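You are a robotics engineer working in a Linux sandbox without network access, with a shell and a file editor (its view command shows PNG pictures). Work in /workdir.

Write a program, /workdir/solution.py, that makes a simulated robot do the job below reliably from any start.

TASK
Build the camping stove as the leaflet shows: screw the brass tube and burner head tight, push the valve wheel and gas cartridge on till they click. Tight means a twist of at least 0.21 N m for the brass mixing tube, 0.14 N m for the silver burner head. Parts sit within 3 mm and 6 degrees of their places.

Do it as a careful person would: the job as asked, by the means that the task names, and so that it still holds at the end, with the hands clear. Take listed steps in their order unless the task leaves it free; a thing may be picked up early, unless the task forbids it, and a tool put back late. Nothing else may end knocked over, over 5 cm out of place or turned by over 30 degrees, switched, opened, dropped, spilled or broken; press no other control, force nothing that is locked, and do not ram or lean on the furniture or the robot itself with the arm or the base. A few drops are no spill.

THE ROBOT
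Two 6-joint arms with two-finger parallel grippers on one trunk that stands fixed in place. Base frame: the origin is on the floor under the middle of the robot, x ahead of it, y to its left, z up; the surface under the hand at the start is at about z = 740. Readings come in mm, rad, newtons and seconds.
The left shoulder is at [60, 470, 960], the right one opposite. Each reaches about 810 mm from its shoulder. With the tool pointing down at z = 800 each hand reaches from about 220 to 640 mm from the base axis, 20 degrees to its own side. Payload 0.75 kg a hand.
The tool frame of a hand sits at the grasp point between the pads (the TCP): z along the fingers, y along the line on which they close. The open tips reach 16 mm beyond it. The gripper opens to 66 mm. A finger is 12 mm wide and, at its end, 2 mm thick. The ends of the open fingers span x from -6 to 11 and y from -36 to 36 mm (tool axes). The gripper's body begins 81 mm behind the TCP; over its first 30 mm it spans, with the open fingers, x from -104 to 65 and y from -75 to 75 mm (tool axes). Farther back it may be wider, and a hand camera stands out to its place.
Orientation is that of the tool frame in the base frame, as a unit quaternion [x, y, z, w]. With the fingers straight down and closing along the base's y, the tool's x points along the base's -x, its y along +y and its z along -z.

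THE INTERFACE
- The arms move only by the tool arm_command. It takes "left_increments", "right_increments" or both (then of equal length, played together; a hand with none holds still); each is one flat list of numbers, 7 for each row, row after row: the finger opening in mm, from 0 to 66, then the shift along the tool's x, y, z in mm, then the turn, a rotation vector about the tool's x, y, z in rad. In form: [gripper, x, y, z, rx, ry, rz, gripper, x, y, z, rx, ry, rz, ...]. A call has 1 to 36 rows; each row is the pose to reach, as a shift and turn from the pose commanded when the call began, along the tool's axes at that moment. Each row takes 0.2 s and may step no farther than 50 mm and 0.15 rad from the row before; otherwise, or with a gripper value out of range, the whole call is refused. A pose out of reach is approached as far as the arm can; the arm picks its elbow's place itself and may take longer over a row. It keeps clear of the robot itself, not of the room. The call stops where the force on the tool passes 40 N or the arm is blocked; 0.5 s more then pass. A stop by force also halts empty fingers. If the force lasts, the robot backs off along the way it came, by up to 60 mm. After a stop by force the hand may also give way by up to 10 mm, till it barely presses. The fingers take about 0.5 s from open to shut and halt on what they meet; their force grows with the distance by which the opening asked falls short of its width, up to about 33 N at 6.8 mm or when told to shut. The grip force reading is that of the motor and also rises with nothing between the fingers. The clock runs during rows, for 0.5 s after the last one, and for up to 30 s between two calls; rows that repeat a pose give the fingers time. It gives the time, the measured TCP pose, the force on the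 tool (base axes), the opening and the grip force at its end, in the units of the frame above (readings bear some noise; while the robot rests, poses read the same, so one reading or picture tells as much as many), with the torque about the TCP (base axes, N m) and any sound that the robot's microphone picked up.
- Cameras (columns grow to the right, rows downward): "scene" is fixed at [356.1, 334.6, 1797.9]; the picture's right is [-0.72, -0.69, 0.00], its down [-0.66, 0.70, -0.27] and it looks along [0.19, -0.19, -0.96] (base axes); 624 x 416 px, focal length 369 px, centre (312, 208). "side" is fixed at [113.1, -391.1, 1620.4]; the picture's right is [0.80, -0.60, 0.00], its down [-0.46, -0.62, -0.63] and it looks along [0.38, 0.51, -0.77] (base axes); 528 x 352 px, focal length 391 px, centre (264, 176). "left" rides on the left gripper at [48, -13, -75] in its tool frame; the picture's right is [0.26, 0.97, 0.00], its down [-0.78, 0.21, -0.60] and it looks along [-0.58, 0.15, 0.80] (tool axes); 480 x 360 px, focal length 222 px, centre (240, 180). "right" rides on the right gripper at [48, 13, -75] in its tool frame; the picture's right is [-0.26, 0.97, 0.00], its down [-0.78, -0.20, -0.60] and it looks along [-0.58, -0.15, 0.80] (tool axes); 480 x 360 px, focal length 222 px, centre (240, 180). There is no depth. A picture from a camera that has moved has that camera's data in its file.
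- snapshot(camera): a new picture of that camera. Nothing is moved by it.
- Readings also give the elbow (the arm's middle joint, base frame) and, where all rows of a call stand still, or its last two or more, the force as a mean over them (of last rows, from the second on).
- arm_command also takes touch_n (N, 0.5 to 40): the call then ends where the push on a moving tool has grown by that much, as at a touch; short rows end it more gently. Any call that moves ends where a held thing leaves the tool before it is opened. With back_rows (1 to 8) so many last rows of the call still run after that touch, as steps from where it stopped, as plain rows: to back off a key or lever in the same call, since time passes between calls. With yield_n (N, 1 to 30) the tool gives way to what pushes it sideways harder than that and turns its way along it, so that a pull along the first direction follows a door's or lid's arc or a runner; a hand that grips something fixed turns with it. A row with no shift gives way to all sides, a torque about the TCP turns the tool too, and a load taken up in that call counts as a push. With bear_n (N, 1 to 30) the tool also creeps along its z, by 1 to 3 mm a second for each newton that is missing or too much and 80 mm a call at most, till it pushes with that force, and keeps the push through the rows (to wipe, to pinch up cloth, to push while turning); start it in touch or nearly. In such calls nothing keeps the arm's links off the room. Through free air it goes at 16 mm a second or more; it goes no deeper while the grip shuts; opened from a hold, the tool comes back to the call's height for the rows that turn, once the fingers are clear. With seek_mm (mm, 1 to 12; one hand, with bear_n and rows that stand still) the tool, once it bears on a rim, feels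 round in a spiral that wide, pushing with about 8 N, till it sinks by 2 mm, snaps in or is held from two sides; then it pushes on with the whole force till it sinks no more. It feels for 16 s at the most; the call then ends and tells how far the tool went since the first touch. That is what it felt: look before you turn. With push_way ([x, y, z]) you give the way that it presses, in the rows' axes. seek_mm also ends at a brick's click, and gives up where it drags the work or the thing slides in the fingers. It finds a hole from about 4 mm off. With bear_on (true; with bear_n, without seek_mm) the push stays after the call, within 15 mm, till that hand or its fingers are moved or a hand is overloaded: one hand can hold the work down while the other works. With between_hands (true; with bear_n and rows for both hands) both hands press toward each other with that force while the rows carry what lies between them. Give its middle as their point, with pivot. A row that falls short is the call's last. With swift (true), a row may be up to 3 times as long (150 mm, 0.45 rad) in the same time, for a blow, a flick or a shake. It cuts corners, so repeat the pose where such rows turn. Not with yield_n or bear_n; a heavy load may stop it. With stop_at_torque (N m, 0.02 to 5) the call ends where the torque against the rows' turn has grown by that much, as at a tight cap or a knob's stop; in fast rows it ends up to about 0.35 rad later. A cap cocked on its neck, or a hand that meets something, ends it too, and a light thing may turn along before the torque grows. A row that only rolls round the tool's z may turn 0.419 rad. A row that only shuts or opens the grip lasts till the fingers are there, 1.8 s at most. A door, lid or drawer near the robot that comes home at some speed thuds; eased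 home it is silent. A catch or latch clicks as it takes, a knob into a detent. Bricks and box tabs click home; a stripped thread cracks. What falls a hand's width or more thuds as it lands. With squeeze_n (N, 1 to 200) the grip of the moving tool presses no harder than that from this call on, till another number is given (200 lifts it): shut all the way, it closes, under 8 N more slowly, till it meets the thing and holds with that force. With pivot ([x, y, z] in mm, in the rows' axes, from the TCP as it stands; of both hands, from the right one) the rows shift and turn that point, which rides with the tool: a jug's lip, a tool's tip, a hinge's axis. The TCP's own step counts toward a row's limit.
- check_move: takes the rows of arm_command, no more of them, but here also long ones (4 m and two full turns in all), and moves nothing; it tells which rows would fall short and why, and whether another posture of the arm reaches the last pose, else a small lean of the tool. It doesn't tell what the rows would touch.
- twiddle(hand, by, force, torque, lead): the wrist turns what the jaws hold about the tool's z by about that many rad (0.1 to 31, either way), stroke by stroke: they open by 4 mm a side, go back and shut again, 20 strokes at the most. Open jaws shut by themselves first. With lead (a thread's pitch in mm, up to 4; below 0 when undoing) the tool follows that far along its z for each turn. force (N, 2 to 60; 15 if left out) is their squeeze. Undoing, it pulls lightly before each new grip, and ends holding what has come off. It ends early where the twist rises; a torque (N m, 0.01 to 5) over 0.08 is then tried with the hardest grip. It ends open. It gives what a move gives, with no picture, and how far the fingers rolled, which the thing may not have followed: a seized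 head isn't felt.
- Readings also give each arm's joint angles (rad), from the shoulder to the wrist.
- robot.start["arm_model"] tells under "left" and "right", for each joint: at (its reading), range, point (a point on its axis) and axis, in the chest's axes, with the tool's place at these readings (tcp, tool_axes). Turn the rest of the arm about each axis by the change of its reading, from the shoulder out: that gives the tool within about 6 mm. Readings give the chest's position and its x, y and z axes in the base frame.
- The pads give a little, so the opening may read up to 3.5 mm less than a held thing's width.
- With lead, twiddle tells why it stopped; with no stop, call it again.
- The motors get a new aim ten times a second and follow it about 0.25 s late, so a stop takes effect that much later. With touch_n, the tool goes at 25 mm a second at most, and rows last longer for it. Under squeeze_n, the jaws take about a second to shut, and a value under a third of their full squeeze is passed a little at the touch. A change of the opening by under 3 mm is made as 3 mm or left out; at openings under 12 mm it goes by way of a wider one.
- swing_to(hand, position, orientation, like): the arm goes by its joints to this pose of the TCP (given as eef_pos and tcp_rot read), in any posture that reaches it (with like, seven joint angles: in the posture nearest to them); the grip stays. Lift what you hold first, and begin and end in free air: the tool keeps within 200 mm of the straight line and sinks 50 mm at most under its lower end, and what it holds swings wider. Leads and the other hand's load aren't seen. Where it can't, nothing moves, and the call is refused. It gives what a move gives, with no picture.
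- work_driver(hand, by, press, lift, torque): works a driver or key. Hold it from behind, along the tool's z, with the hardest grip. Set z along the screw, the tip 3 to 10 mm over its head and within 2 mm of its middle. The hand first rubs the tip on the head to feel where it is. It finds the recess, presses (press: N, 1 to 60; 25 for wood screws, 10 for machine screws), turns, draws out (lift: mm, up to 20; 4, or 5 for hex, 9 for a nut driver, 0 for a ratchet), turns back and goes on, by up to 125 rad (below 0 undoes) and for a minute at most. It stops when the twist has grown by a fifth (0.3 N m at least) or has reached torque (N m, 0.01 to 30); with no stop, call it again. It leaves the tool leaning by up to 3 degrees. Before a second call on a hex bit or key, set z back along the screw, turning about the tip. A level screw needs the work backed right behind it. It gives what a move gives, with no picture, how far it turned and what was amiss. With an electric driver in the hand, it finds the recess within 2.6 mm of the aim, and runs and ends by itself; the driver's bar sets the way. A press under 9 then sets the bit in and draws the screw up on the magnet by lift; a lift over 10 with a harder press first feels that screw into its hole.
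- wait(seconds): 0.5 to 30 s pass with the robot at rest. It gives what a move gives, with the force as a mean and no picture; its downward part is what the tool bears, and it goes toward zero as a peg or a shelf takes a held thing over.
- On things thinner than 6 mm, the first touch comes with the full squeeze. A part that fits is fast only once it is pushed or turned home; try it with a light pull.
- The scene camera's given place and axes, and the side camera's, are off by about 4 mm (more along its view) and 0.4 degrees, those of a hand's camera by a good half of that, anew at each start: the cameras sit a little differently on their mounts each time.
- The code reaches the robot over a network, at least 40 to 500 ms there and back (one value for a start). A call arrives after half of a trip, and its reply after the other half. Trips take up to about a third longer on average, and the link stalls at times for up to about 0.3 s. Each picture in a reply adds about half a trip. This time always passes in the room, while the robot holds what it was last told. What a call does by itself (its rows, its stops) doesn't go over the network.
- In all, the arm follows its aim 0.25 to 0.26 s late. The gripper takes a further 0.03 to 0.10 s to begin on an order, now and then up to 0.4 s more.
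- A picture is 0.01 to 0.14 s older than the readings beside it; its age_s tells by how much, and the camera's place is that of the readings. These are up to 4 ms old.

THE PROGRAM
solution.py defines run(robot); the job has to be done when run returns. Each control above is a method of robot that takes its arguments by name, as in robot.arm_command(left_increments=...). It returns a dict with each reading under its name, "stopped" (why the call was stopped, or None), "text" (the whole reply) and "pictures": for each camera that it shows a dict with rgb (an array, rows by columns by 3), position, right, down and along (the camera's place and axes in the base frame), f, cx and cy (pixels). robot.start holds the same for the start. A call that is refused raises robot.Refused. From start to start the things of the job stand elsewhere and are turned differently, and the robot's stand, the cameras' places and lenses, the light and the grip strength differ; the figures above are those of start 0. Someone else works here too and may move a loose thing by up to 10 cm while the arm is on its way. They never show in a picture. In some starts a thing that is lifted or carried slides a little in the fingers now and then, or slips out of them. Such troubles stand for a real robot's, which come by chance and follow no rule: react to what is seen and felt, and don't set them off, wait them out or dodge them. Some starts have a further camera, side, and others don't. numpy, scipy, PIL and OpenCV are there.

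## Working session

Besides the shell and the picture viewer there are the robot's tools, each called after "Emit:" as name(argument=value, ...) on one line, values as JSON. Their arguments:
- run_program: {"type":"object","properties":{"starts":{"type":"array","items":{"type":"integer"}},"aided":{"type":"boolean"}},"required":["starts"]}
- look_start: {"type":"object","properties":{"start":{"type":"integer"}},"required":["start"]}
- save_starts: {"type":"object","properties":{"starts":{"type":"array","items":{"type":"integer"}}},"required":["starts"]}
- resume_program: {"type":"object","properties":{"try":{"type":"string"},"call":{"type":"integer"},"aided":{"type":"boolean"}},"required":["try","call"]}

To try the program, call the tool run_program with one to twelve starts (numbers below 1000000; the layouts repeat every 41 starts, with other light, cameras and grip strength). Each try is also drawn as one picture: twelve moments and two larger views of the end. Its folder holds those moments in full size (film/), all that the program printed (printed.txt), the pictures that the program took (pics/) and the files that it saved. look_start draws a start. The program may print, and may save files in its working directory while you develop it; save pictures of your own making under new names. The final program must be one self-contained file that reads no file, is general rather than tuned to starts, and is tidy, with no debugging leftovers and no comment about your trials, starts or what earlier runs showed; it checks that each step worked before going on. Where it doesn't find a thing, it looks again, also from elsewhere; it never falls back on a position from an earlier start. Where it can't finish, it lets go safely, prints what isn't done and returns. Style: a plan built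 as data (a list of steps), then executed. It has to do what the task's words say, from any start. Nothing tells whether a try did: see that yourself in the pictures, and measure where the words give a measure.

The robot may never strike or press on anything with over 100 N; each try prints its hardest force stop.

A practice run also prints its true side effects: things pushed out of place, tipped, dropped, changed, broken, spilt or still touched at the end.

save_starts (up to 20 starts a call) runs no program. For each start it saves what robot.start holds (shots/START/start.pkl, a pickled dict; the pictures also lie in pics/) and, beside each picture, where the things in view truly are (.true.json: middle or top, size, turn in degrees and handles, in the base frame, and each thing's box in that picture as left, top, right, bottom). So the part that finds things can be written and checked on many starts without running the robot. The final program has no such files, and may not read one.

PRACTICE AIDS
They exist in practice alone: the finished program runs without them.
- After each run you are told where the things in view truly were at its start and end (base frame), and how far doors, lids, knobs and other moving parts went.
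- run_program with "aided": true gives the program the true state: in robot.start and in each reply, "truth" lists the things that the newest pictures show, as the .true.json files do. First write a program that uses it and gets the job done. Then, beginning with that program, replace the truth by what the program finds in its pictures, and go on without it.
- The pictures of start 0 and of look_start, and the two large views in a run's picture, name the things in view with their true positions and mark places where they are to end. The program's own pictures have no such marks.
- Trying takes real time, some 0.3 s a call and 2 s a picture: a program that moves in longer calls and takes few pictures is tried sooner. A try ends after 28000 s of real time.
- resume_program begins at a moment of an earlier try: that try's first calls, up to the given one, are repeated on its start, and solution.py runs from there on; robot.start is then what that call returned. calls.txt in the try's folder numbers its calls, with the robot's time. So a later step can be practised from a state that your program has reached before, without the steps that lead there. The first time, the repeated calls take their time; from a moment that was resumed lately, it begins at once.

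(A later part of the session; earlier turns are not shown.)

View /workdir/v/a.png

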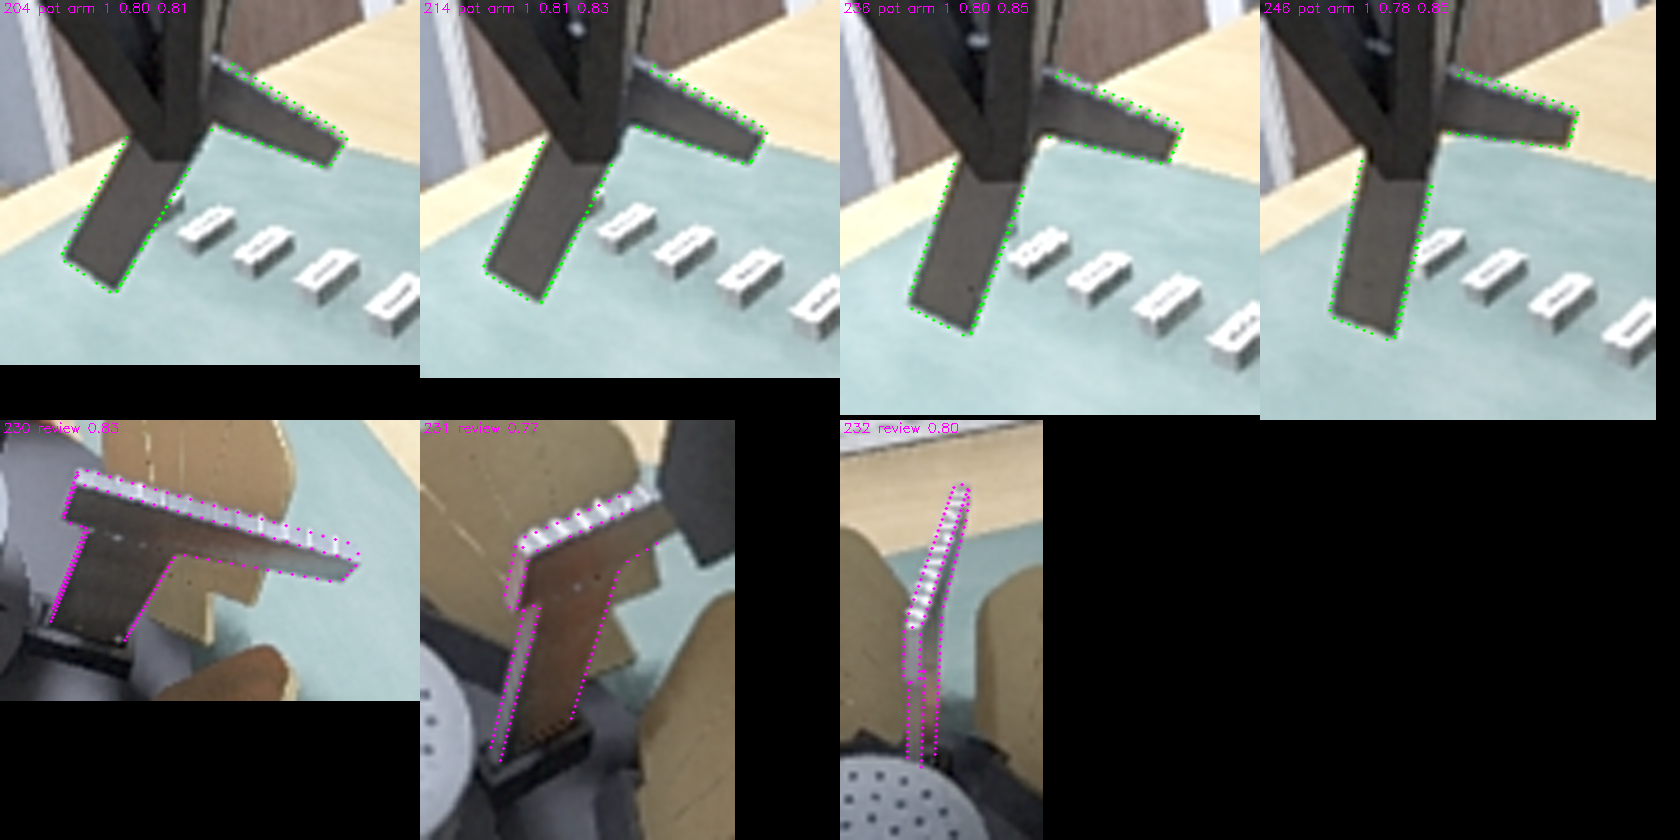

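```bash
cd /workdir && ls && wc -l src/*.py && cat mk.sh mk2.sh
```

```text
ba.py
ba_body.py
ba_dish.py
ba_finger.py
ba_plate.py
dev.py
dv.py
ed.py
ins.py
mk.sh
mk2.sh
mock.py
mont.py
old
ortho.py
p.py
pics
rev.py
runs
shots
solution.py
src
start0
summ.py
t.py
t10.py
t11.py
t12.py
t13.py
t14.py
t15.py
t16.py
t17.py
t18.py
t19.py
t2.py
t20.py
t21.py
t22.py
t23.py
t24.py
t25.py
t26.py
t27.py
t28.py
t29.py
t3.py
t30.py
t31.py
t32.py
t4.py
t5.py
t6.py
t7.py
t8.py
t9.py
v
vf.py
   225 src/a_geom.py
   172 src/b_vis.py
    78 src/c_kin.py
   124 src/d_things.py
     1 src/e0.py
     1 src/e14.py
    45 src/e15.py
    17 src/e16.py
    17 src/e17.py
   287 src/e_arm.py
    41 src/explib.py
   238 src/f_bench.py
   248 src/g_grasp.py
   186 src/h_find.py
   473 src/i_skill.py
   175 src/j_plan.py
    60 src/x_dev.py
    49 src/x_exp.py
  2437 total
#!/bin/bash
cd /workdir; cat src/a_geom.py src/b_vis.py src/c_kin.py src/d_things.py src/e_arm.py src/f_bench.py $(ls src/[g-k]_*.py 2>/dev/null) src/x_dev.py src/$1.py > solution.py; python -c "exec(open('solution.py').read())"
#!/bin/bash
export OMP_NUM_THREADS=1; k=0
for n in "$@"; do k=$((k+1)); mkdir -p v/m$k; (cd v/m$k; ln -sf ../../shots ../../solution.py .; python ../../mock.py $n; grep -E "route|TROUBLE|Error|line" notes.txt | cut -c1-150 | head -24) > v/o$k.txt 2>&1 & done; wait; for j in $(seq $k); do cat v/o$j.txt; done
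```

```bash
cd /workdir && cat src/a_geom.py src/c_kin.py src/d_things.py
```

```text
import itertools
from collections import namedtuple
from contextlib import suppress
from functools import cached_property, lru_cache

import cv2
import numpy as np
from scipy.linalg import block_diag
from scipy.spatial import ConvexHull
from scipy.spatial.transform import Rotation

# ---------------------------------------------------------------- poses (4 x 4, mm and rad)
EX, EY, EZ = np.eye(3)
DEG = np.pi / 180


def unit(v):
    return np.asarray(v, float) / np.linalg.norm(v)


def rot(v):
    """Rotation matrix of a rotation vector."""
    return cv2.Rodrigues(np.asarray(v, float))[0]


def rotvec(R):
    return Rotation.from_matrix(R[:3, :3]).as_rotvec()


def pose(p=(0, 0, 0), R=None):
    T = np.eye(4)
    T[:3, 3] = p
    if R is not None:
        T[:3, :3] = R
    return T


def shift(x=0.0, y=0.0, z=0.0):
    return pose((x, y, z))


def turn(axis, angle):
    return pose(R=rot(np.asarray(axis) * angle))


def nudge(x):
    """Pose of a shift x[:3] and a rotation vector x[3:6]."""
    return pose(x[:3], rot(x[3:6]))


def gap(A, B):
    """Shift and rotation vector that lead from A to B, in the axes of A."""
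    D = inv(A) @ B
    return np.r_[D[:3, 3], rotvec(D)]


def inv(T):
    return pose(-T[:3, :3].T @ T[:3, 3], T[:3, :3].T)


def put(T, points):
    return np.asarray(points, float) @ T[:3, :3].T + T[:3, 3]


def wrap(a, period=2 * np.pi):
    return (a + period / 2) % period - period / 2


def ring(radius, n, z=0.0, phase=0.0):
    a = phase + np.arange(n) * 2 * np.pi / n
    return np.c_[radius * np.cos(a), radius * np.sin(a), np.full(n, z)]


def oblong(x, y, z):
    """Corners of a level rectangle with half sides x and y."""
    return np.array([[x, y, z], [-x, y, z], [-x, -y, z], [x, -y, z]], float)


# ---------------------------------------------------------------- shapes
class Shape:
    """A rigid form: edges and round sides that show, and convex blocks that hide and collide."""

    def __init__(self, step=2.5):
        self.step = step
        self.edges = np.zeros((0, 2, 3))
        self.cones = []
        self.blocks = []
        self.skin = np.zeros((0, 3))

    def _points(self, points, tangents):
        self.edges = np.concatenate([self.edges, np.stack([points, tangents], 1)])
        return self

    def line(self, a, b):
        a, b = np.asarray(a, float), np.asarray(b, float)
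        n = max(1, int(np.linalg.norm(b - a) / self.step + 0.137))
        t = (np.arange(n)[:, None] + 0.75) / (n + 0.5)
        return self._points(a + t * (b - a), np.tile(unit(b - a), (n, 1)))

    def loop(self, corners):
        for a, b in zip(corners, np.roll(corners, -1, 0)):
            self.line(a, b)
        return self

    def circle(self, radius, z):
        n = max(10, int(2 * np.pi * radius / self.step + 0.137))
        return self._points(ring(radius, n, z), ring(1, n, 0, np.pi / 2))

    def block(self, *corners):
        corners = np.vstack(corners)
        hull = ConvexHull(corners)
        middle = corners.mean(0)
        radius = np.linalg.norm(corners - middle, axis=1).max()
        planes, skin, step = list(hull.equations), [self.skin, corners], max(3.0, radius / 10)
        for face, (ends, others) in enumerate(zip(hull.simplices, hull.neighbors)):
            for k, other in enumerate(others):
                one, two = hull.equations[[face, other]]
                if other > face and one[:3] @ two[:3] < 0.9999:
                    a, b = corners[np.delete(ends, k)]
                    skin.append(np.linspace(a, b, int(np.linalg.norm(b - a) / step) + 2)[1:-1])
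                    if one[:3] @ two[:3] < -0.5:  # a plane across a sharp edge keeps distances true
                        planes.append((one + two) / np.linalg.norm((one + two)[:3]))
        self.blocks.append((np.unique(np.round(planes, 4), axis=0), middle, radius))
        self.skin = np.vstack(skin)
        return self

    def prism(self, top, foot, foot_edges=True):
        self.loop(top).block(top, foot)
        for a, b in zip(top, foot):
            self.line(a, b)
        return self.loop(foot) if foot_edges else self

    def box(self, x, y, z, foot_edges=True):
        """A box between the given pairs of bounds."""
        flat = np.array([[x[1], y[1]], [x[0], y[1]], [x[0], y[0]], [x[1], y[0]]], float)
        return self.prism(np.c_[flat, [z[1]] * 4], np.c_[flat, [z[0]] * 4], foot_edges)

    def rounded_box(self, x, y, z, r):
        """A box with rounded edges, which show only where they are its outline."""
        low, high = np.array([x, y, z], float).T + [[r], [-r]]
        inner = np.array([[a, b, c] for a in (low[0], high[0]) for b in (low[1], high[1]) for c in (low[2], high[2])])
        for i, j in [(i, i + k) for k in (1, 2, 4) for i in range(8) if not i & k]:
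            self.cones.append((inner[i], r, inner[j], r))
        return self.block(*[inner + r * np.sign(inner - inner.mean(0)) * d for d in np.eye(3)])

    def cone(self, r0, z0, r1, z1, rims=(True, True), solid=True):
        """A round piece about z, with its two rims as edges."""
        self.cones.append((np.array([0, 0, z0], float), r0, np.array([0, 0, z1], float), r1))
        for r, z, shown in ((r0, z0, rims[0]), (r1, z1, rims[1])):
            if shown:
                self.circle(r, z)
        n = 16 if max(r0, r1) < 25 else 32
        return self.block(ring(r0, n, z0), ring(r1, n, z1)) if solid else self

    def add(self, other, T=np.eye(4), edges=True):
        R = T[:3, :3]
        if edges:
            self._points(put(T, other.edges[:, 0]), other.edges[:, 1] @ R.T)
            self.cones += [(put(T, a), ra, put(T, b), rb) for a, ra, b, rb in other.cones]
        for planes, middle, radius in other.blocks:
            n = planes[:, :3] @ R.T
            self.blocks.append((np.c_[n, planes[:, 3] - n @ T[:3, 3]], put(T, middle), radius))
        self.skin = np.vstack([self.skin, put(T, other.skin)])
        return self

    def outline(self, eye):
        """Edge points and tangents, with the outlines of the round sides as seen from eye."""
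        extra = Shape(self.step)
        for a, ra, b, rb in self.cones:
            height = np.linalg.norm(b - a)
            axis = (b - a) / height
            along = (eye - a) @ axis
            out = eye - a - along * axis
            c = (ra + (rb - ra) * along / height) / max(np.linalg.norm(out), 1e-6)
            if abs(c) < 0.98:
                for sign in (1, -1):
                    d = c * unit(out) + sign * np.sqrt(1 - c * c) * np.cross(axis, unit(out))
                    extra.line(a + ra * d, b + rb * d)
        both = np.concatenate([self.edges, extra.edges])
        return both[:, 0], both[:, 1]

    def hides(self, eye, points, grow=-0.15):
        """Which of the points lie behind or in a block, grown by so many mm, as seen from eye."""
        hidden = np.zeros(len(points), bool)
        rays = points - eye
        lengths = np.linalg.norm(rays, axis=1)
        for planes, middle, radius in self.blocks:
            radius += 2 * abs(grow)
            along = rays @ (middle - eye) / lengths
            near = np.flatnonzero(~hidden & ((middle - eye) @ (middle - eye) - along ** 2 < radius ** 2))
            if not len(near):
                continue
            start = planes[:, :3] @ eye + planes[:, 3] - grow
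            slope = rays[near] @ planes[:, :3].T
            slope[np.abs(slope) < 1e-9] = 1e-9
            t = -start / slope
            enter = np.where(slope < 0, t, 0).max(1).clip(0)
            hidden[near] = enter < np.where(slope > 0, t, 1).min(1).clip(None, 1)
        return hidden

    def distance(self, points, limit):
        """How far the nearest of the points is from the blocks, up to limit; negative inside."""
        for planes, middle, radius in self.blocks:
            near = points[((points - middle) ** 2).sum(1) < (radius + max(limit, 0)) ** 2]
            if len(near):
                limit = min(limit, (near @ planes[:, :3].T + planes[:, 3]).max(1).min())
        return limit

    @cached_property
    def ball(self):
        """Middle and radius of a sphere round the blocks."""
        middle = (self.skin.min(0) + self.skin.max(0)) / 2
        return middle, np.linalg.norm(self.skin - middle, axis=1).max()


def apart(a, A, b, B, limit):
    """The distance between the shapes a and b in the poses A and B, up to limit."""
    if np.linalg.norm(put(A, a.ball[0]) - put(B, b.ball[0])) > a.ball[1] + b.ball[1] + limit:
        return limit
    for one, other, T in ((a, b, inv(B) @ A), (b, a, inv(A) @ B)):
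        points = put(T, one.skin)
        points = points[((points - other.ball[0]) ** 2).sum(1) < (other.ball[1] + max(limit, 0)) ** 2]
        if len(points):
            limit = other.distance(points, limit)
    return limit


# ---------------------------------------------------------------- kinematics
class Chain:
    """One arm: waist, shoulder, elbow, forearm roll, wrist bend, wrist roll."""

    USED = [0, 1, 3, 4, 5, 6]
    CRANK = 0.196  # the upper arm leans forward by this at a reading of zero

    def __init__(self, start, side):
        model = start["arm_model"][side]
        points = np.array(model["point"])
        self.shoulder = np.array(start["chest position"]).round() + points[1]
        self.upper = np.linalg.norm(points[3] - points[1])
        self.fore = np.linalg.norm(points[5] - points[3])
        self.hand = np.linalg.norm(model["tcp"] - points[5])
        mirror = np.sign(model["axis"][0][2])
        self.signs = np.array([mirror, 1, 1, mirror, 1, mirror])
        self.low, self.high = np.array(model["range"])[self.USED].T

    def frames(self, q):
        """The frames of the six joints (each turned by its joint) and of the tool."""
        a = q * self.signs
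        steps = [(self.shoulder, EZ), ((0, 0, 0), EY),
                 (self.upper * np.array([np.sin(self.CRANK), 0, np.cos(self.CRANK)]), EY),
                 ((0, 0, self.fore), EZ), ((0, 0, 0), EY), ((0, 0, 0), EZ)]
        T, out = np.eye(4), []
        for (offset, axis), angle in zip(steps, a):
            T = T @ pose(offset, rot(axis * angle))
            out.append(T)
        return out + [T @ shift(z=self.hand)]

    def tool(self, q):
        return self.frames(q)[-1]

    def jacobian(self, q):
        """Shift of the TCP and turn of the tool (base axes) for each joint."""
        frames = self.frames(q)
        axes = np.array([F[:3, k] * s for F, k, s in zip(frames, (2, 1, 1, 2, 1, 2), self.signs)])
        levers = frames[-1][:3, 3] - np.array([F[:3, 3] for F in frames[:6]])
        return np.vstack([np.cross(axes, levers).T, axes.T])

    def torques(self, q):
        """The torques of the arm's own weight on shoulder and elbow (N m)."""
        frames = self.frames(q)
        reach = np.array([(put(frames[k], (0, 0, z)) - self.shoulder) @ frames[0][:3, 0]
                          for k, z in ((1, 150), (2, 100), (5, 70), (2, 0))])
        return 0.0095 * np.array([reach[:3].sum(), reach[1:3].sum() - 2 * reach[3]])

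    def stretch(self, T):
        """Distance from the shoulder to the wrist."""
        return np.linalg.norm(T[:3, 3] - self.hand * T[:3, 2] - self.shoulder)

    def elbow_room(self, q):
        """How far the wrist keeps from the robot's trunk (mm)."""
        x, y, z = self.frames(q)[4][:3, 3] - self.shoulder
        return min(np.hypot(x, y) - 200, max(x - 120, z - 80))

    def easy(self, q):
        """Whether a posture keeps well off the joints' ends, the trunk and the arm's singular postures."""
        inside = (q > self.low + 0.06).all() and (q < self.high - 0.06).all()
        return inside and q[4] > 0.12 and q[2] > 0.4 and self.elbow_room(q) > 0

    def solve(self, T, near=None):
        """Joint angles for a tool pose, elbow up; a pose too far away gives a straight arm."""
        w = T[:3, 3] - self.hand * T[:3, 2] - self.shoulder
        d = np.linalg.norm(w)
        bend = np.arccos(np.clip((d * d - self.upper ** 2 - self.fore ** 2) / (2 * self.upper * self.fore), -1, 1))
        lean = np.arccos(w[2] / d) - np.arctan2(self.fore * np.sin(bend), self.upper + self.fore * np.cos(bend))
        waist = np.arctan2(w[1], w[0])
        M = (rot(EZ * waist) @ rot(EY * (lean + bend))).T @ T[:3, :3]
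        wrist = [np.arctan2(M[1, 2], M[0, 2]), np.arccos(np.clip(M[2, 2], -1, 1)), np.arctan2(M[2, 1], -M[2, 0])]
        q = np.r_[waist, lean - self.CRANK, bend + self.CRANK, wrist] * self.signs
        if near is not None:
            if abs(wrap(q[3] - near[3])) > np.pi / 2:
                q[3:] = q[3] + np.pi, -q[4], q[5] + np.pi
            q = near + wrap(q - near)
        return q


# ---------------------------------------------------------------- the things (mm)
# The board's frame has its origin on the board under the stove's boss; the racks lie toward +y.
def spun(*profile, rims=None, step=1.5):
    """A round shape from (radius, height) pairs; rims tells which of them show as edges."""
    shape = Shape(step)
    rims = rims or [1] * len(profile)
    for k, ((r0, z0), (r1, z1)) in enumerate(zip(profile, profile[1:])):
        if z1 > z0:
            shape.cone(r0, z0, r1, z1, (False, False))
    for (r, z), shown in zip(profile, rims):
        if shown:
            shape.circle(r, z)
    return shape


def plate(outline, half, pieces):
    """A flat part in the x-z plane, made of convex pieces of its outline."""
    shape = Shape(2.0)
    front, back = (np.insert(np.array(outline, float), 1, y, axis=1) for y in (half, -half))
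    for piece in pieces:
        shape.block(front[piece], back[piece])
    for a, b in zip(front, back):
        shape.line(a, b)
    return shape.loop(front).loop(back)


def socket(T, half, mouth, floor):
    """A socket of the dish, whose mouth has the pose T."""
    top = put(T, oblong(*half, 0))
    foot = top - np.outer((top[:, 2] - floor) / T[2, 2], T[:3, 2])
    return Shape(2.0).prism(top, foot).loop(put(T, oblong(*mouth, 0)))


PETAL_RACKS = [shift(50, 125 + 40 * k) for k in range(6)]
ARM_RACKS = [shift(-95, 190 + 50 * k) for k in range(3)]
PETAL_MOUTHS = [turn(EZ, (30 + 60 * k) * DEG) @ shift(53.45, 0, 13.9) @ turn(EY, 17 * DEG) @ turn(EZ, np.pi / 2)
                for k in range(6)]
ARM_MOUTHS = [turn(EZ, 120 * k * DEG) @ shift(39.6, 0, 14.55) for k in range(3)]


def racks_shape():
    """What is fixed on the board: the stove's nest, the cartridge's rails and the racks."""
    shape = Shape(2.5)
    shape.loop(oblong(66.7, 66.7, 12.45)).loop(oblong(66.7, 66.7, 0)).loop(oblong(56.5, 56.5, 12.45))
    wall = Shape().block(*[oblong(66.7, 5.1, z) + [0, 61.6, 0] for z in (0, 12.45)])
    for k in range(4):
        shape.add(wall, turn(EZ, k * np.pi / 2))
    for x in (93, 137):
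        shape.block(*[oblong(3, 55.5, z) + [x, -245, 0] for z in (0, 6)])
    for racks, x, y, z in ((PETAL_RACKS, 14.56, 6.44, 10.36), (ARM_RACKS, 13.66, 7.0, 11.3)):
        for T in racks:
            shape.add(Shape().box((-x, x), (-y, y), (0, z)), T)
    return shape


def body_shape():
    shape = Shape(2.5).rounded_box((-54, 54), (-54, 54), (0, 38.44), 3.85)
    shape.prism(ring(19.26, 3, 49.2, np.pi / 2), ring(19.26, 3, 38.44, np.pi / 2))
    shape.add(spun((3.67, 49.2), (3.67, 62.7)))
    shape.rounded_box((-13.7, 13.7), (-70, -51), (17.5, 37.1), 1.2)
    shape.rounded_box((-16.8, 16.8), (-107.7, -67.4), (15.6, 52.4), 1.2)
    shape.add(spun((2.9, 52.4), (2.9, 62.5)), shift(y=-94.1))
    return shape.add(spun((22.2, 107.7), (22.2, 120.9), step=2.5), shift(z=33.3) @ turn(EX, np.pi / 2))


def dish_shape():
    """+x points to a corner of the three-cornered hole."""
    shape = spun((64, 0), (64, 3.53), (27.07, 3.53), (27.07, 12), step=2.0).loop(ring(22.7, 3, 12))
    for T in ARM_MOUTHS:
        shape.add(socket(T, (11.9, 4.88), (9.9, 2.87), 3.53))
    for T in PETAL_MOUTHS:
        shape.add(socket(T, (12.45, 4.38), (10.54, 2.33), 3.53))
    return shape


def petal_shape():
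    half = [(9, 0), (9, 11.94), (19.93, 11.94), (29.52, 39.8), (21.93, 53.58), (14.65, 58.08)]
    return plate(half + [(-x, z) for x, z in half[::-1]], 1.0, [[0, 1, 10, 11], list(range(2, 10))])


def pot_arm_shape():
    """+x points to the long end."""
    outline = [(-7.93, 0), (7.93, 0), (7.93, 54.6), (33.9, 60.5), (33.9, 68.4), (-12.9, 68.4),
               (-12.9, 54.6), (-7.93, 54.6)]
    return plate(outline, 1.5, [[0, 1, 2, 7], [2, 3, 4, 5, 6]])


RACKS, BODY, DISH, PETAL, POT_ARM = racks_shape(), body_shape(), dish_shape(), petal_shape(), pot_arm_shape()
BOARD = Shape(2.5).add(Shape(6).box((-165, 165), (-500, 380), (-15, 0), False)).add(RACKS)
TUBE = spun((16, 0), (16, 2.66), (9.8, 2.66), (9.8, 26), (5.4, 26), (5.4, 35))
HEAD = spun((21.1, 0.3), (21.1, 10.8), (12, 13.3), rims=[1, 1, 0])
WHEEL = spun((12.5, 0), (12.5, 14.45), (10.7, 16.85))
CARTRIDGE = spun((16.6, 0), (16.6, 8.6), (26, 13.6), (32, 20.6), (32.5, 29.6), (32.5, 184.6),
                 rims=[1, 1, 0, 0, 1, 1], step=3.0)
CARTRIDGE.circle(32.5, 39.2).circle(32.5, 150.2).circle(32.5, 165.6).circle(32.5, 180.3)  # the label's bands
TABLE = Shape().block(*[oblong(500, 900, z) for z in (-15, -60)])
LEAFLET = Shape().block(oblong(100, 330, -15) + [275, 0, 0], oblong(50, 330, 280) + [345, 0, 0])
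WEIGHTS = {DISH: 1.0, CARTRIDGE: 3.2}  # N; the other parts are light


@lru_cache(None)
def finger_shape(opening):
    """Both fingers, in the tool's frame."""
    shape = Shape()
    tip = [(x, y, 17) for x in (-2.5, 9) for y in (0, 2)]
    root = [(-26, 5, -48), (18, 4, -35), (-22, 25, -38), (16, 25, -36), (-26, 25, -75), (20, 25, -75), (-26, 6, -75)]
    knuckle = [(x, y, z) for x, z in ((16, -33), (27, -44), (27, -60), (16, -75)) for y in (4, 25)]
    for side in (1, -1):
        for corners in (tip + root, knuckle):
            shape.block((np.array(corners) + [0, opening / 2, 0]) * [1, side, 1])
    return shape


@lru_cache(None)
def hand_shape(opening, margin=0):
    """The fingers with the rail, motors and cameras behind them, the latter grown by a margin."""
    shape = Shape().add(finger_shape(opening))
    for xs, y, zs in (((-26, 18), 76, (-72, -100)), ((-42, 24), 26, (-100, -215)),
                      ((-107, -40), 25, (-95, -140)), ((18, 65), 27, (-69, -96))):
        xs, zs = np.add(xs, (-margin, margin)), np.add(zs, (margin, -margin))
        shape.block([(x, side * (y + margin), z) for x in xs for side in (1, -1) for z in zs])
    return shape
```

```bash
cd /workdir && ./mk.sh e14; cat src/e_arm.py
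```

```text
# ---------------------------------------------------------------- one arm
DOWN = pose(R=np.diag([-1.0, 1.0, -1.0]))


class Trouble(Exception):
    """Something went wrong that calls for another attempt."""


class Stopped(Trouble):
    """A move was cut short."""


class Arm:
    """An arm that learns how its readings err and how far its joints lag behind their commands.

    error holds the joints' offsets (6), their give under the arm's weight (2), the shift of the
    board (3), the camera's seat (6), and what is left in the present posture (6).
    """

    LASTING = np.r_[[0.015, 0.02, 0.02, 0.03, 0.035, 0.03], 0.002, 0.004, 8, 8, 6, 1.3, 1.0, 2.5, [0.003] * 3]
    PASSING = np.r_[[0.35] * 3, [0.002] * 3]
    BANDS = np.array([2.7, 14, 5.5, 2.5, 4.5, 3.5]) * 1e-3  # friction holds a joint within these
    SCATTER = np.array([1.1, 1.8, 2.3, 2.2, 3.2, 2.0]) * 1e-3  # and this is how evenly it lands
    STIFFNESS = np.array([80, 265, 227, 10, 37, 10.4])  # N m for each rad by which a joint is held back
    SAG = 0.0024  # rad for each N m of the arm's own weight

    def __init__(self, robot, side):
        self.robot, self.side, self.reply = robot, side, robot.start
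        self.chain = Chain(robot.start, side)
        self.aim = self.q = self.read()
        self.mount = inv(self.chain.tool(self.q)) @ Picture(robot.start["pictures"][side]).given
        self.parking = self.chain.solve(shift(290, 490 * np.sign(self.chain.shoulder[1]), 1040) @ DOWN)
        self.board = np.eye(4)
        self.opening, self.squeeze = 66.0, 200
        self.held, self.least_gap = None, 0.0
        self.heard, self.haste = "", 1.0
        self.error = np.zeros(23)
        self.cov = np.diag(np.r_[self.LASTING, self.PASSING] ** 2)
        self.lag = np.c_[np.zeros(6), self.BANDS]
        self.lag_cov = np.array([np.diag([0.007, 0.25 * band]) ** 2 for band in self.BANDS])
        self.way = np.zeros(6)

    def reading(self, name):
        return np.array(self.reply[f"{self.side}_{name}"])

    @property
    def gap(self):
        return float(self.reading("finger_gap"))

    def read(self):
        """The joint angles, refined by the more finely given position."""
        q = self.reading("joint angles")[Chain.USED]
        J, miss = self.chain.jacobian(q)[:3], self.reading("eef_pos") - self.chain.tool(q)[:3, 3]
        return q + J.T @ np.linalg.solve(J @ J.T + 1e4 * np.eye(3), miss)

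    # Where the hand truly is, in the board's frame.
    def offsets(self, q, error):
        return error[:6] + np.r_[0, error[6:8] * self.chain.torques(q), 0, 0, 0]

    def tool(self, q=None, error=None):
        q, error = self.q if q is None else q, self.error if error is None else error
        T = self.chain.tool(q + self.offsets(q, error))
        return inv(self.board) @ shift(*error[8:11]) @ T @ nudge(error[17:])

    def seat(self, error=None):
        return self.mount @ nudge((self.error if error is None else error)[11:17])

    def camera(self, error=None):
        return self.tool(error=error) @ self.seat(error)

    def bearing(self, point):
        """The direction in which a point lies from the shoulder."""
        x, y, _ = point - put(inv(self.board), self.chain.shoulder)
        return np.arctan2(y, x)

    def distance(self, point):
        """How far a point is from the shoulder."""
        return np.linalg.norm(put(self.board, point) - self.chain.shoulder)

    def solve(self, T, near=None):
        """The readings at which the tool has the pose T, or None where the arm can't take it."""
        goal = shift(*-self.error[8:11]) @ self.board @ T @ inv(nudge(self.error[17:]))
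        if self.chain.stretch(goal) > 603:
            return None
        q = self.chain.solve(goal, near)
        q = q - self.offsets(q, self.error)
        inside = (q > self.chain.low + 0.04).all() and (q < self.chain.high - 0.04).all()
        return q if inside and abs(q[4]) > 0.12 else None

    def expect(self):
        """How the board, as the camera sees it, shifts with the errors."""
        here = self.camera()
        steps = 1e-5 * np.eye(23)
        return np.array([gap(inv(here), inv(self.camera(self.error + d))) for d in steps]).T / 1e-5

    def learn(self, fit, J):
        gain = self.cov @ J.T @ fit.stiffness
        self.error = self.error + gain @ fit.x
        self.cov = self.cov - gain @ (fit.prior - fit.cov) @ gain.T

    def unsettle(self, distance):
        """Allows for the board having slid and turned by about so many mm."""
        self.cov[[0, 8, 9], [0, 8, 9]] += (distance * np.array([0.002, 1.2, 1.2])) ** 2

    # Moving.
    def give(self, q, force, point):
        """By how much the joints give way when a point of the tool exerts a force."""
        J, lever = self.chain.jacobian(q), self.chain.tool(q)[:3, :3] @ point
        return (J[:3].T @ force + J[3:].T @ np.cross(lever, force)) / 1000 / self.STIFFNESS

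    def holding(self, q):
        """The command that would hold the arm and its load in a posture, if it had no friction."""
        aim = q + self.lag[:, 0] - self.SAG * np.r_[0, self.chain.torques(q), 0, 0, 0]
        if self.held:
            aim += self.give(q, WEIGHTS.get(self.held.shape, 0) * EZ, put(self.held.rest, self.held.shape.ball[0]))
        return aim

    def begin(self):
        """Goes to the parking posture, and has it commanded outright, so that all later steps count from it."""
        self.follow([self.parking])
        T = self.chain.tool(self.parking)
        with suppress(self.robot.Refused):
            self.note(self.robot.swing_to(hand=self.side, position=T[:3, 3].tolist(),
                                          orientation=Rotation.from_matrix(T[:3, :3]).as_quat().tolist(),
                                          like=np.insert(self.parking, 2, 0).tolist()))
            self.aim, self.lag[:, 0] = self.parking, 0

    def note(self, reply):
        """Takes in new readings."""
        self.reply, before = reply, self.q
        self.q = self.read()
        self.heard += str(reply.get("heard") or "")
        keep = np.r_[np.ones(17), np.full(6, np.exp(-np.abs(self.q - before).sum()))]
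        self.error = self.error * keep
        self.cov = self.cov * np.outer(keep, keep) + np.diag((1 - keep ** 2) * np.r_[self.LASTING, self.PASSING] ** 2)

    def send(self, aims, **options):
        """Commands these joint angles, one row each."""
        for first in range(0, len(aims), 30):
            part, origin = aims[first:first + 30], self.chain.tool(self.aim)
            rows = [float(v) for q in part for v in (self.opening, *gap(origin, self.chain.tool(q)))]
            try:
                self.note(self.robot.arm_command(**{f"{self.side}_increments": rows}, **options))
            except self.robot.Refused as refusal:
                raise Trouble(f"a move of the {self.side} hand was refused: {refusal}") from None
            self.aim = part[-1]
            stopped, short = self.reply["stopped"], "out of reach" in self.reply["text"]
            if stopped or short:
                self.aim = self.q if stopped else self.holding(self.q) + self.way * self.lag[:, 1]
                self.haste = max(0.25, self.haste * (0.6 if "force" in str(stopped) else 1))
                self.way = np.zeros(6)
                self.lag_cov[:, 0, 0] += 0.005 ** 2
            if self.held and (self.gap < self.least_gap or "left the tool" in str(stopped)):
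                thing, self.held = self.held, None
                thing.lose()
                raise Trouble(f"the {thing.name} slipped out of the {self.side} hand")
            if stopped or short:
                raise Stopped(f"the {self.side} hand was stopped: {stopped or 'out of reach'}")

    def follow(self, path, pace=1.0, free=True):
        """Goes through these readings. Each joint's command leads by the lag that is expected."""
        path = np.array([self.q, *path])
        poses = [self.chain.tool(q) for q in path]
        steps = np.array([gap(A, B) for A, B in zip(poses, poses[1:])])
        reach = np.abs(np.diff(path, axis=0))
        cost = np.maximum(np.linalg.norm(steps[:, :3], axis=1) / 30, np.linalg.norm(steps[:, 3:], axis=1) / 0.11)
        cost = np.maximum(cost, np.maximum(reach[:, :3].sum(1) / 0.07, reach[:, 3:].sum(1) / 0.13))
        # In a stretched arm, friction reads as a great force, and more so at speed.
        limit = self.haste * np.clip([(602 - self.chain.stretch(T)) / 55 for T in poses[1:]], 0.25, 1)
        clock = np.r_[0, np.cumsum(cost / np.minimum(pace, limit))]
        ticks = [clock[-1]]
        for step in np.minimum(1, 0.2 * 1.6 ** np.minimum(np.arange(999), 9)):
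            if ticks[0] - step <= 0:
                break
            ticks.insert(0, ticks[0] - step)
        aims, last, at, moved = [], self.aim, self.q, np.zeros(6, bool)
        aim = last.clip(*(self.holding(self.q) + side * np.abs(self.lag[:, 1]) for side in (-1, 1)))
        for t in ticks:
            q = np.array([np.interp(t, clock, column) for column in path.T])
            go = np.abs(q - at) > 0.0008
            go |= moved & ((q - at) * self.way > 0)
            self.way = np.where(go, np.sign(q - at), self.way)
            aim = np.where(go, self.holding(q) + self.way * self.lag[:, 1], aim)
            aims += self.between(last, aim)
            last, at, moved = aim, np.where(go, q, at), moved | go
        travel = reach.sum(0)
        self.send(aims + [aim])
        if free:
            miss = aim - self.holding(self.q) - self.way * self.lag[:, 1]
            for j in np.flatnonzero(moved):
                h, P = np.array([1, self.way[j]]), self.lag_cov[j]
                P += np.diag([0.002 ** 2 * min(travel.sum(), 2) + 0.0004 ** 2, (0.03 * self.BANDS[j]) ** 2])
                gain = P @ h / (h @ P @ h + (self.SCATTER[j] + 0.01 * min(travel[j], 0.1)) ** 2)
                self.lag[j] += gain * miss[j]
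                P -= np.outer(gain, h @ P)

    def between(self, a, b):
        """Rows from a to b that are short enough."""
        step = gap(self.chain.tool(a), self.chain.tool(b))
        n = int(max(np.linalg.norm(step[:3]) / 47, np.linalg.norm(step[3:]) / 0.14)) + 1
        return [a + (b - a) * (k + 1) / n for k in range(n)]

    def line(self, T, start=None):
        """The readings along a straight way of the tool to T, and whether the arm gets all the way."""
        q = self.q if start is None else start
        A = self.tool(q)
        step = gap(A, T)
        n = int(max(np.linalg.norm(step[:3]) / 8, np.linalg.norm(step[3:]) / 0.05)) + 1
        path = []
        for k in range(n):
            q = self.solve(A @ nudge(step * (k + 1) / n), q)
            if q is None:
                break
            path.append(q)
        return path, len(path) == n

    def glide(self, T, partly=False, **options):
        """Moves the tool straight to T, or, if partly will do, as far as it gets."""
        path, whole = self.line(T)
        if not (whole or partly):
            raise Trouble(f"the {self.side} hand can't reach that far")
        if path:
            self.follow(path, **options)

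    def haul(self):
        """Lifts a load with the arm stretched, and draws it in.

        Shoulder and elbow take turns, because their frictions together read as a force that stops the arm.
        """
        T, shoulder = self.tool(), np.arange(6) == 1
        inward = rot(EZ * self.bearing(T[:3, 3])) @ EX * (535 - self.chain.stretch(self.chain.tool(self.q)))
        goal = self.solve(pose(inward + 35 * EZ) @ T, self.q)
        if goal is None:
            raise Trouble(f"the {self.side} hand can't draw its load in")
        for q in np.linspace(self.q - 0.035 * shoulder, goal, int(abs(goal - self.q)[2] / 0.07) + 2):
            for moving in (shoulder, ~shoulder):
                self.follow([np.where(moving, q, self.q)], pace=0.4, free=False)
                NOTE("  haul", self.reading("wrist_force"), self.tool()[:3, 3], self.chain.stretch(self.chain.tool(self.q)))
                self.relax()

    def relax(self):
        """Commands the posture that the arm has come to, so that it no longer presses."""
        aim = self.holding(self.q)
        self.send(list(np.linspace(self.aim, aim, int(np.abs(aim - self.aim).max() / 0.03) + 2)[1:]))
        self.way = np.zeros(6)

    def bear(self, q, force, point):
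        """Commands the joints so far beyond the posture q that a point of the tool exerts this force."""
        give = self.give(q, force, point)
        aim = self.holding(q) + give + give.clip(-self.lag[:, 1], self.lag[:, 1])
        rows = max(3, int(np.abs(aim - self.aim).max() / 0.015))
        self.send([*np.linspace(self.aim, aim, rows + 1)[1:], aim, aim])

    def trim(self, goal, lead, slack):
        """The readings that best bring the frame lead (in the tool) to goal, and the present misfit.

        Each joint that moves adds its scatter, so only those are used that are worth it.
        """
        here = self.tool() @ lead
        miss = gap(here, goal) / slack
        J = np.array([gap(here, self.tool(self.q + d) @ lead) / slack for d in 1e-5 * np.eye(6)]).T / 1e-5
        noise = (J ** 2).sum(0) * self.SCATTER ** 2
        best = miss @ miss, np.zeros(6)
        for used in itertools.product((0, 1), repeat=6):
            A = J * used
            step = np.linalg.solve(A.T @ A + np.eye(6) / 0.05 ** 2, A.T @ miss)
            cost = ((miss - J @ step) ** 2).sum() + 0.6 * noise @ used
            best = min(best, (cost, step), key=lambda pair: pair[0])
        return self.q + best[1], miss @ miss

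    def settle(self, goal, lead=np.eye(4), slack=(0.7, 0.7, 0.9), tries=4):
        """Corrects the posture till the frame lead is about within slack (mm, its own axes) of goal."""
        for _ in range(tries):
            q, misfit = self.trim(goal, lead, np.r_[slack, [0.015] * 3])
            if misfit < 2 or np.abs(q - self.q).max() < 0.0008:
                break
            self.follow([q])
        if np.linalg.norm(gap(self.tool() @ lead, goal)[:3]) > 9:
            raise Trouble(f"the {self.side} hand doesn't get to where it should")

    def grip(self, opening, squeeze=200):
        """Opens or shuts the fingers; they press no harder than squeeze (N)."""
        self.opening = float(opening)
        self.send([self.aim] * 4, **({} if squeeze == self.squeeze else {"squeeze_n": squeeze}))
        self.squeeze = squeeze
```

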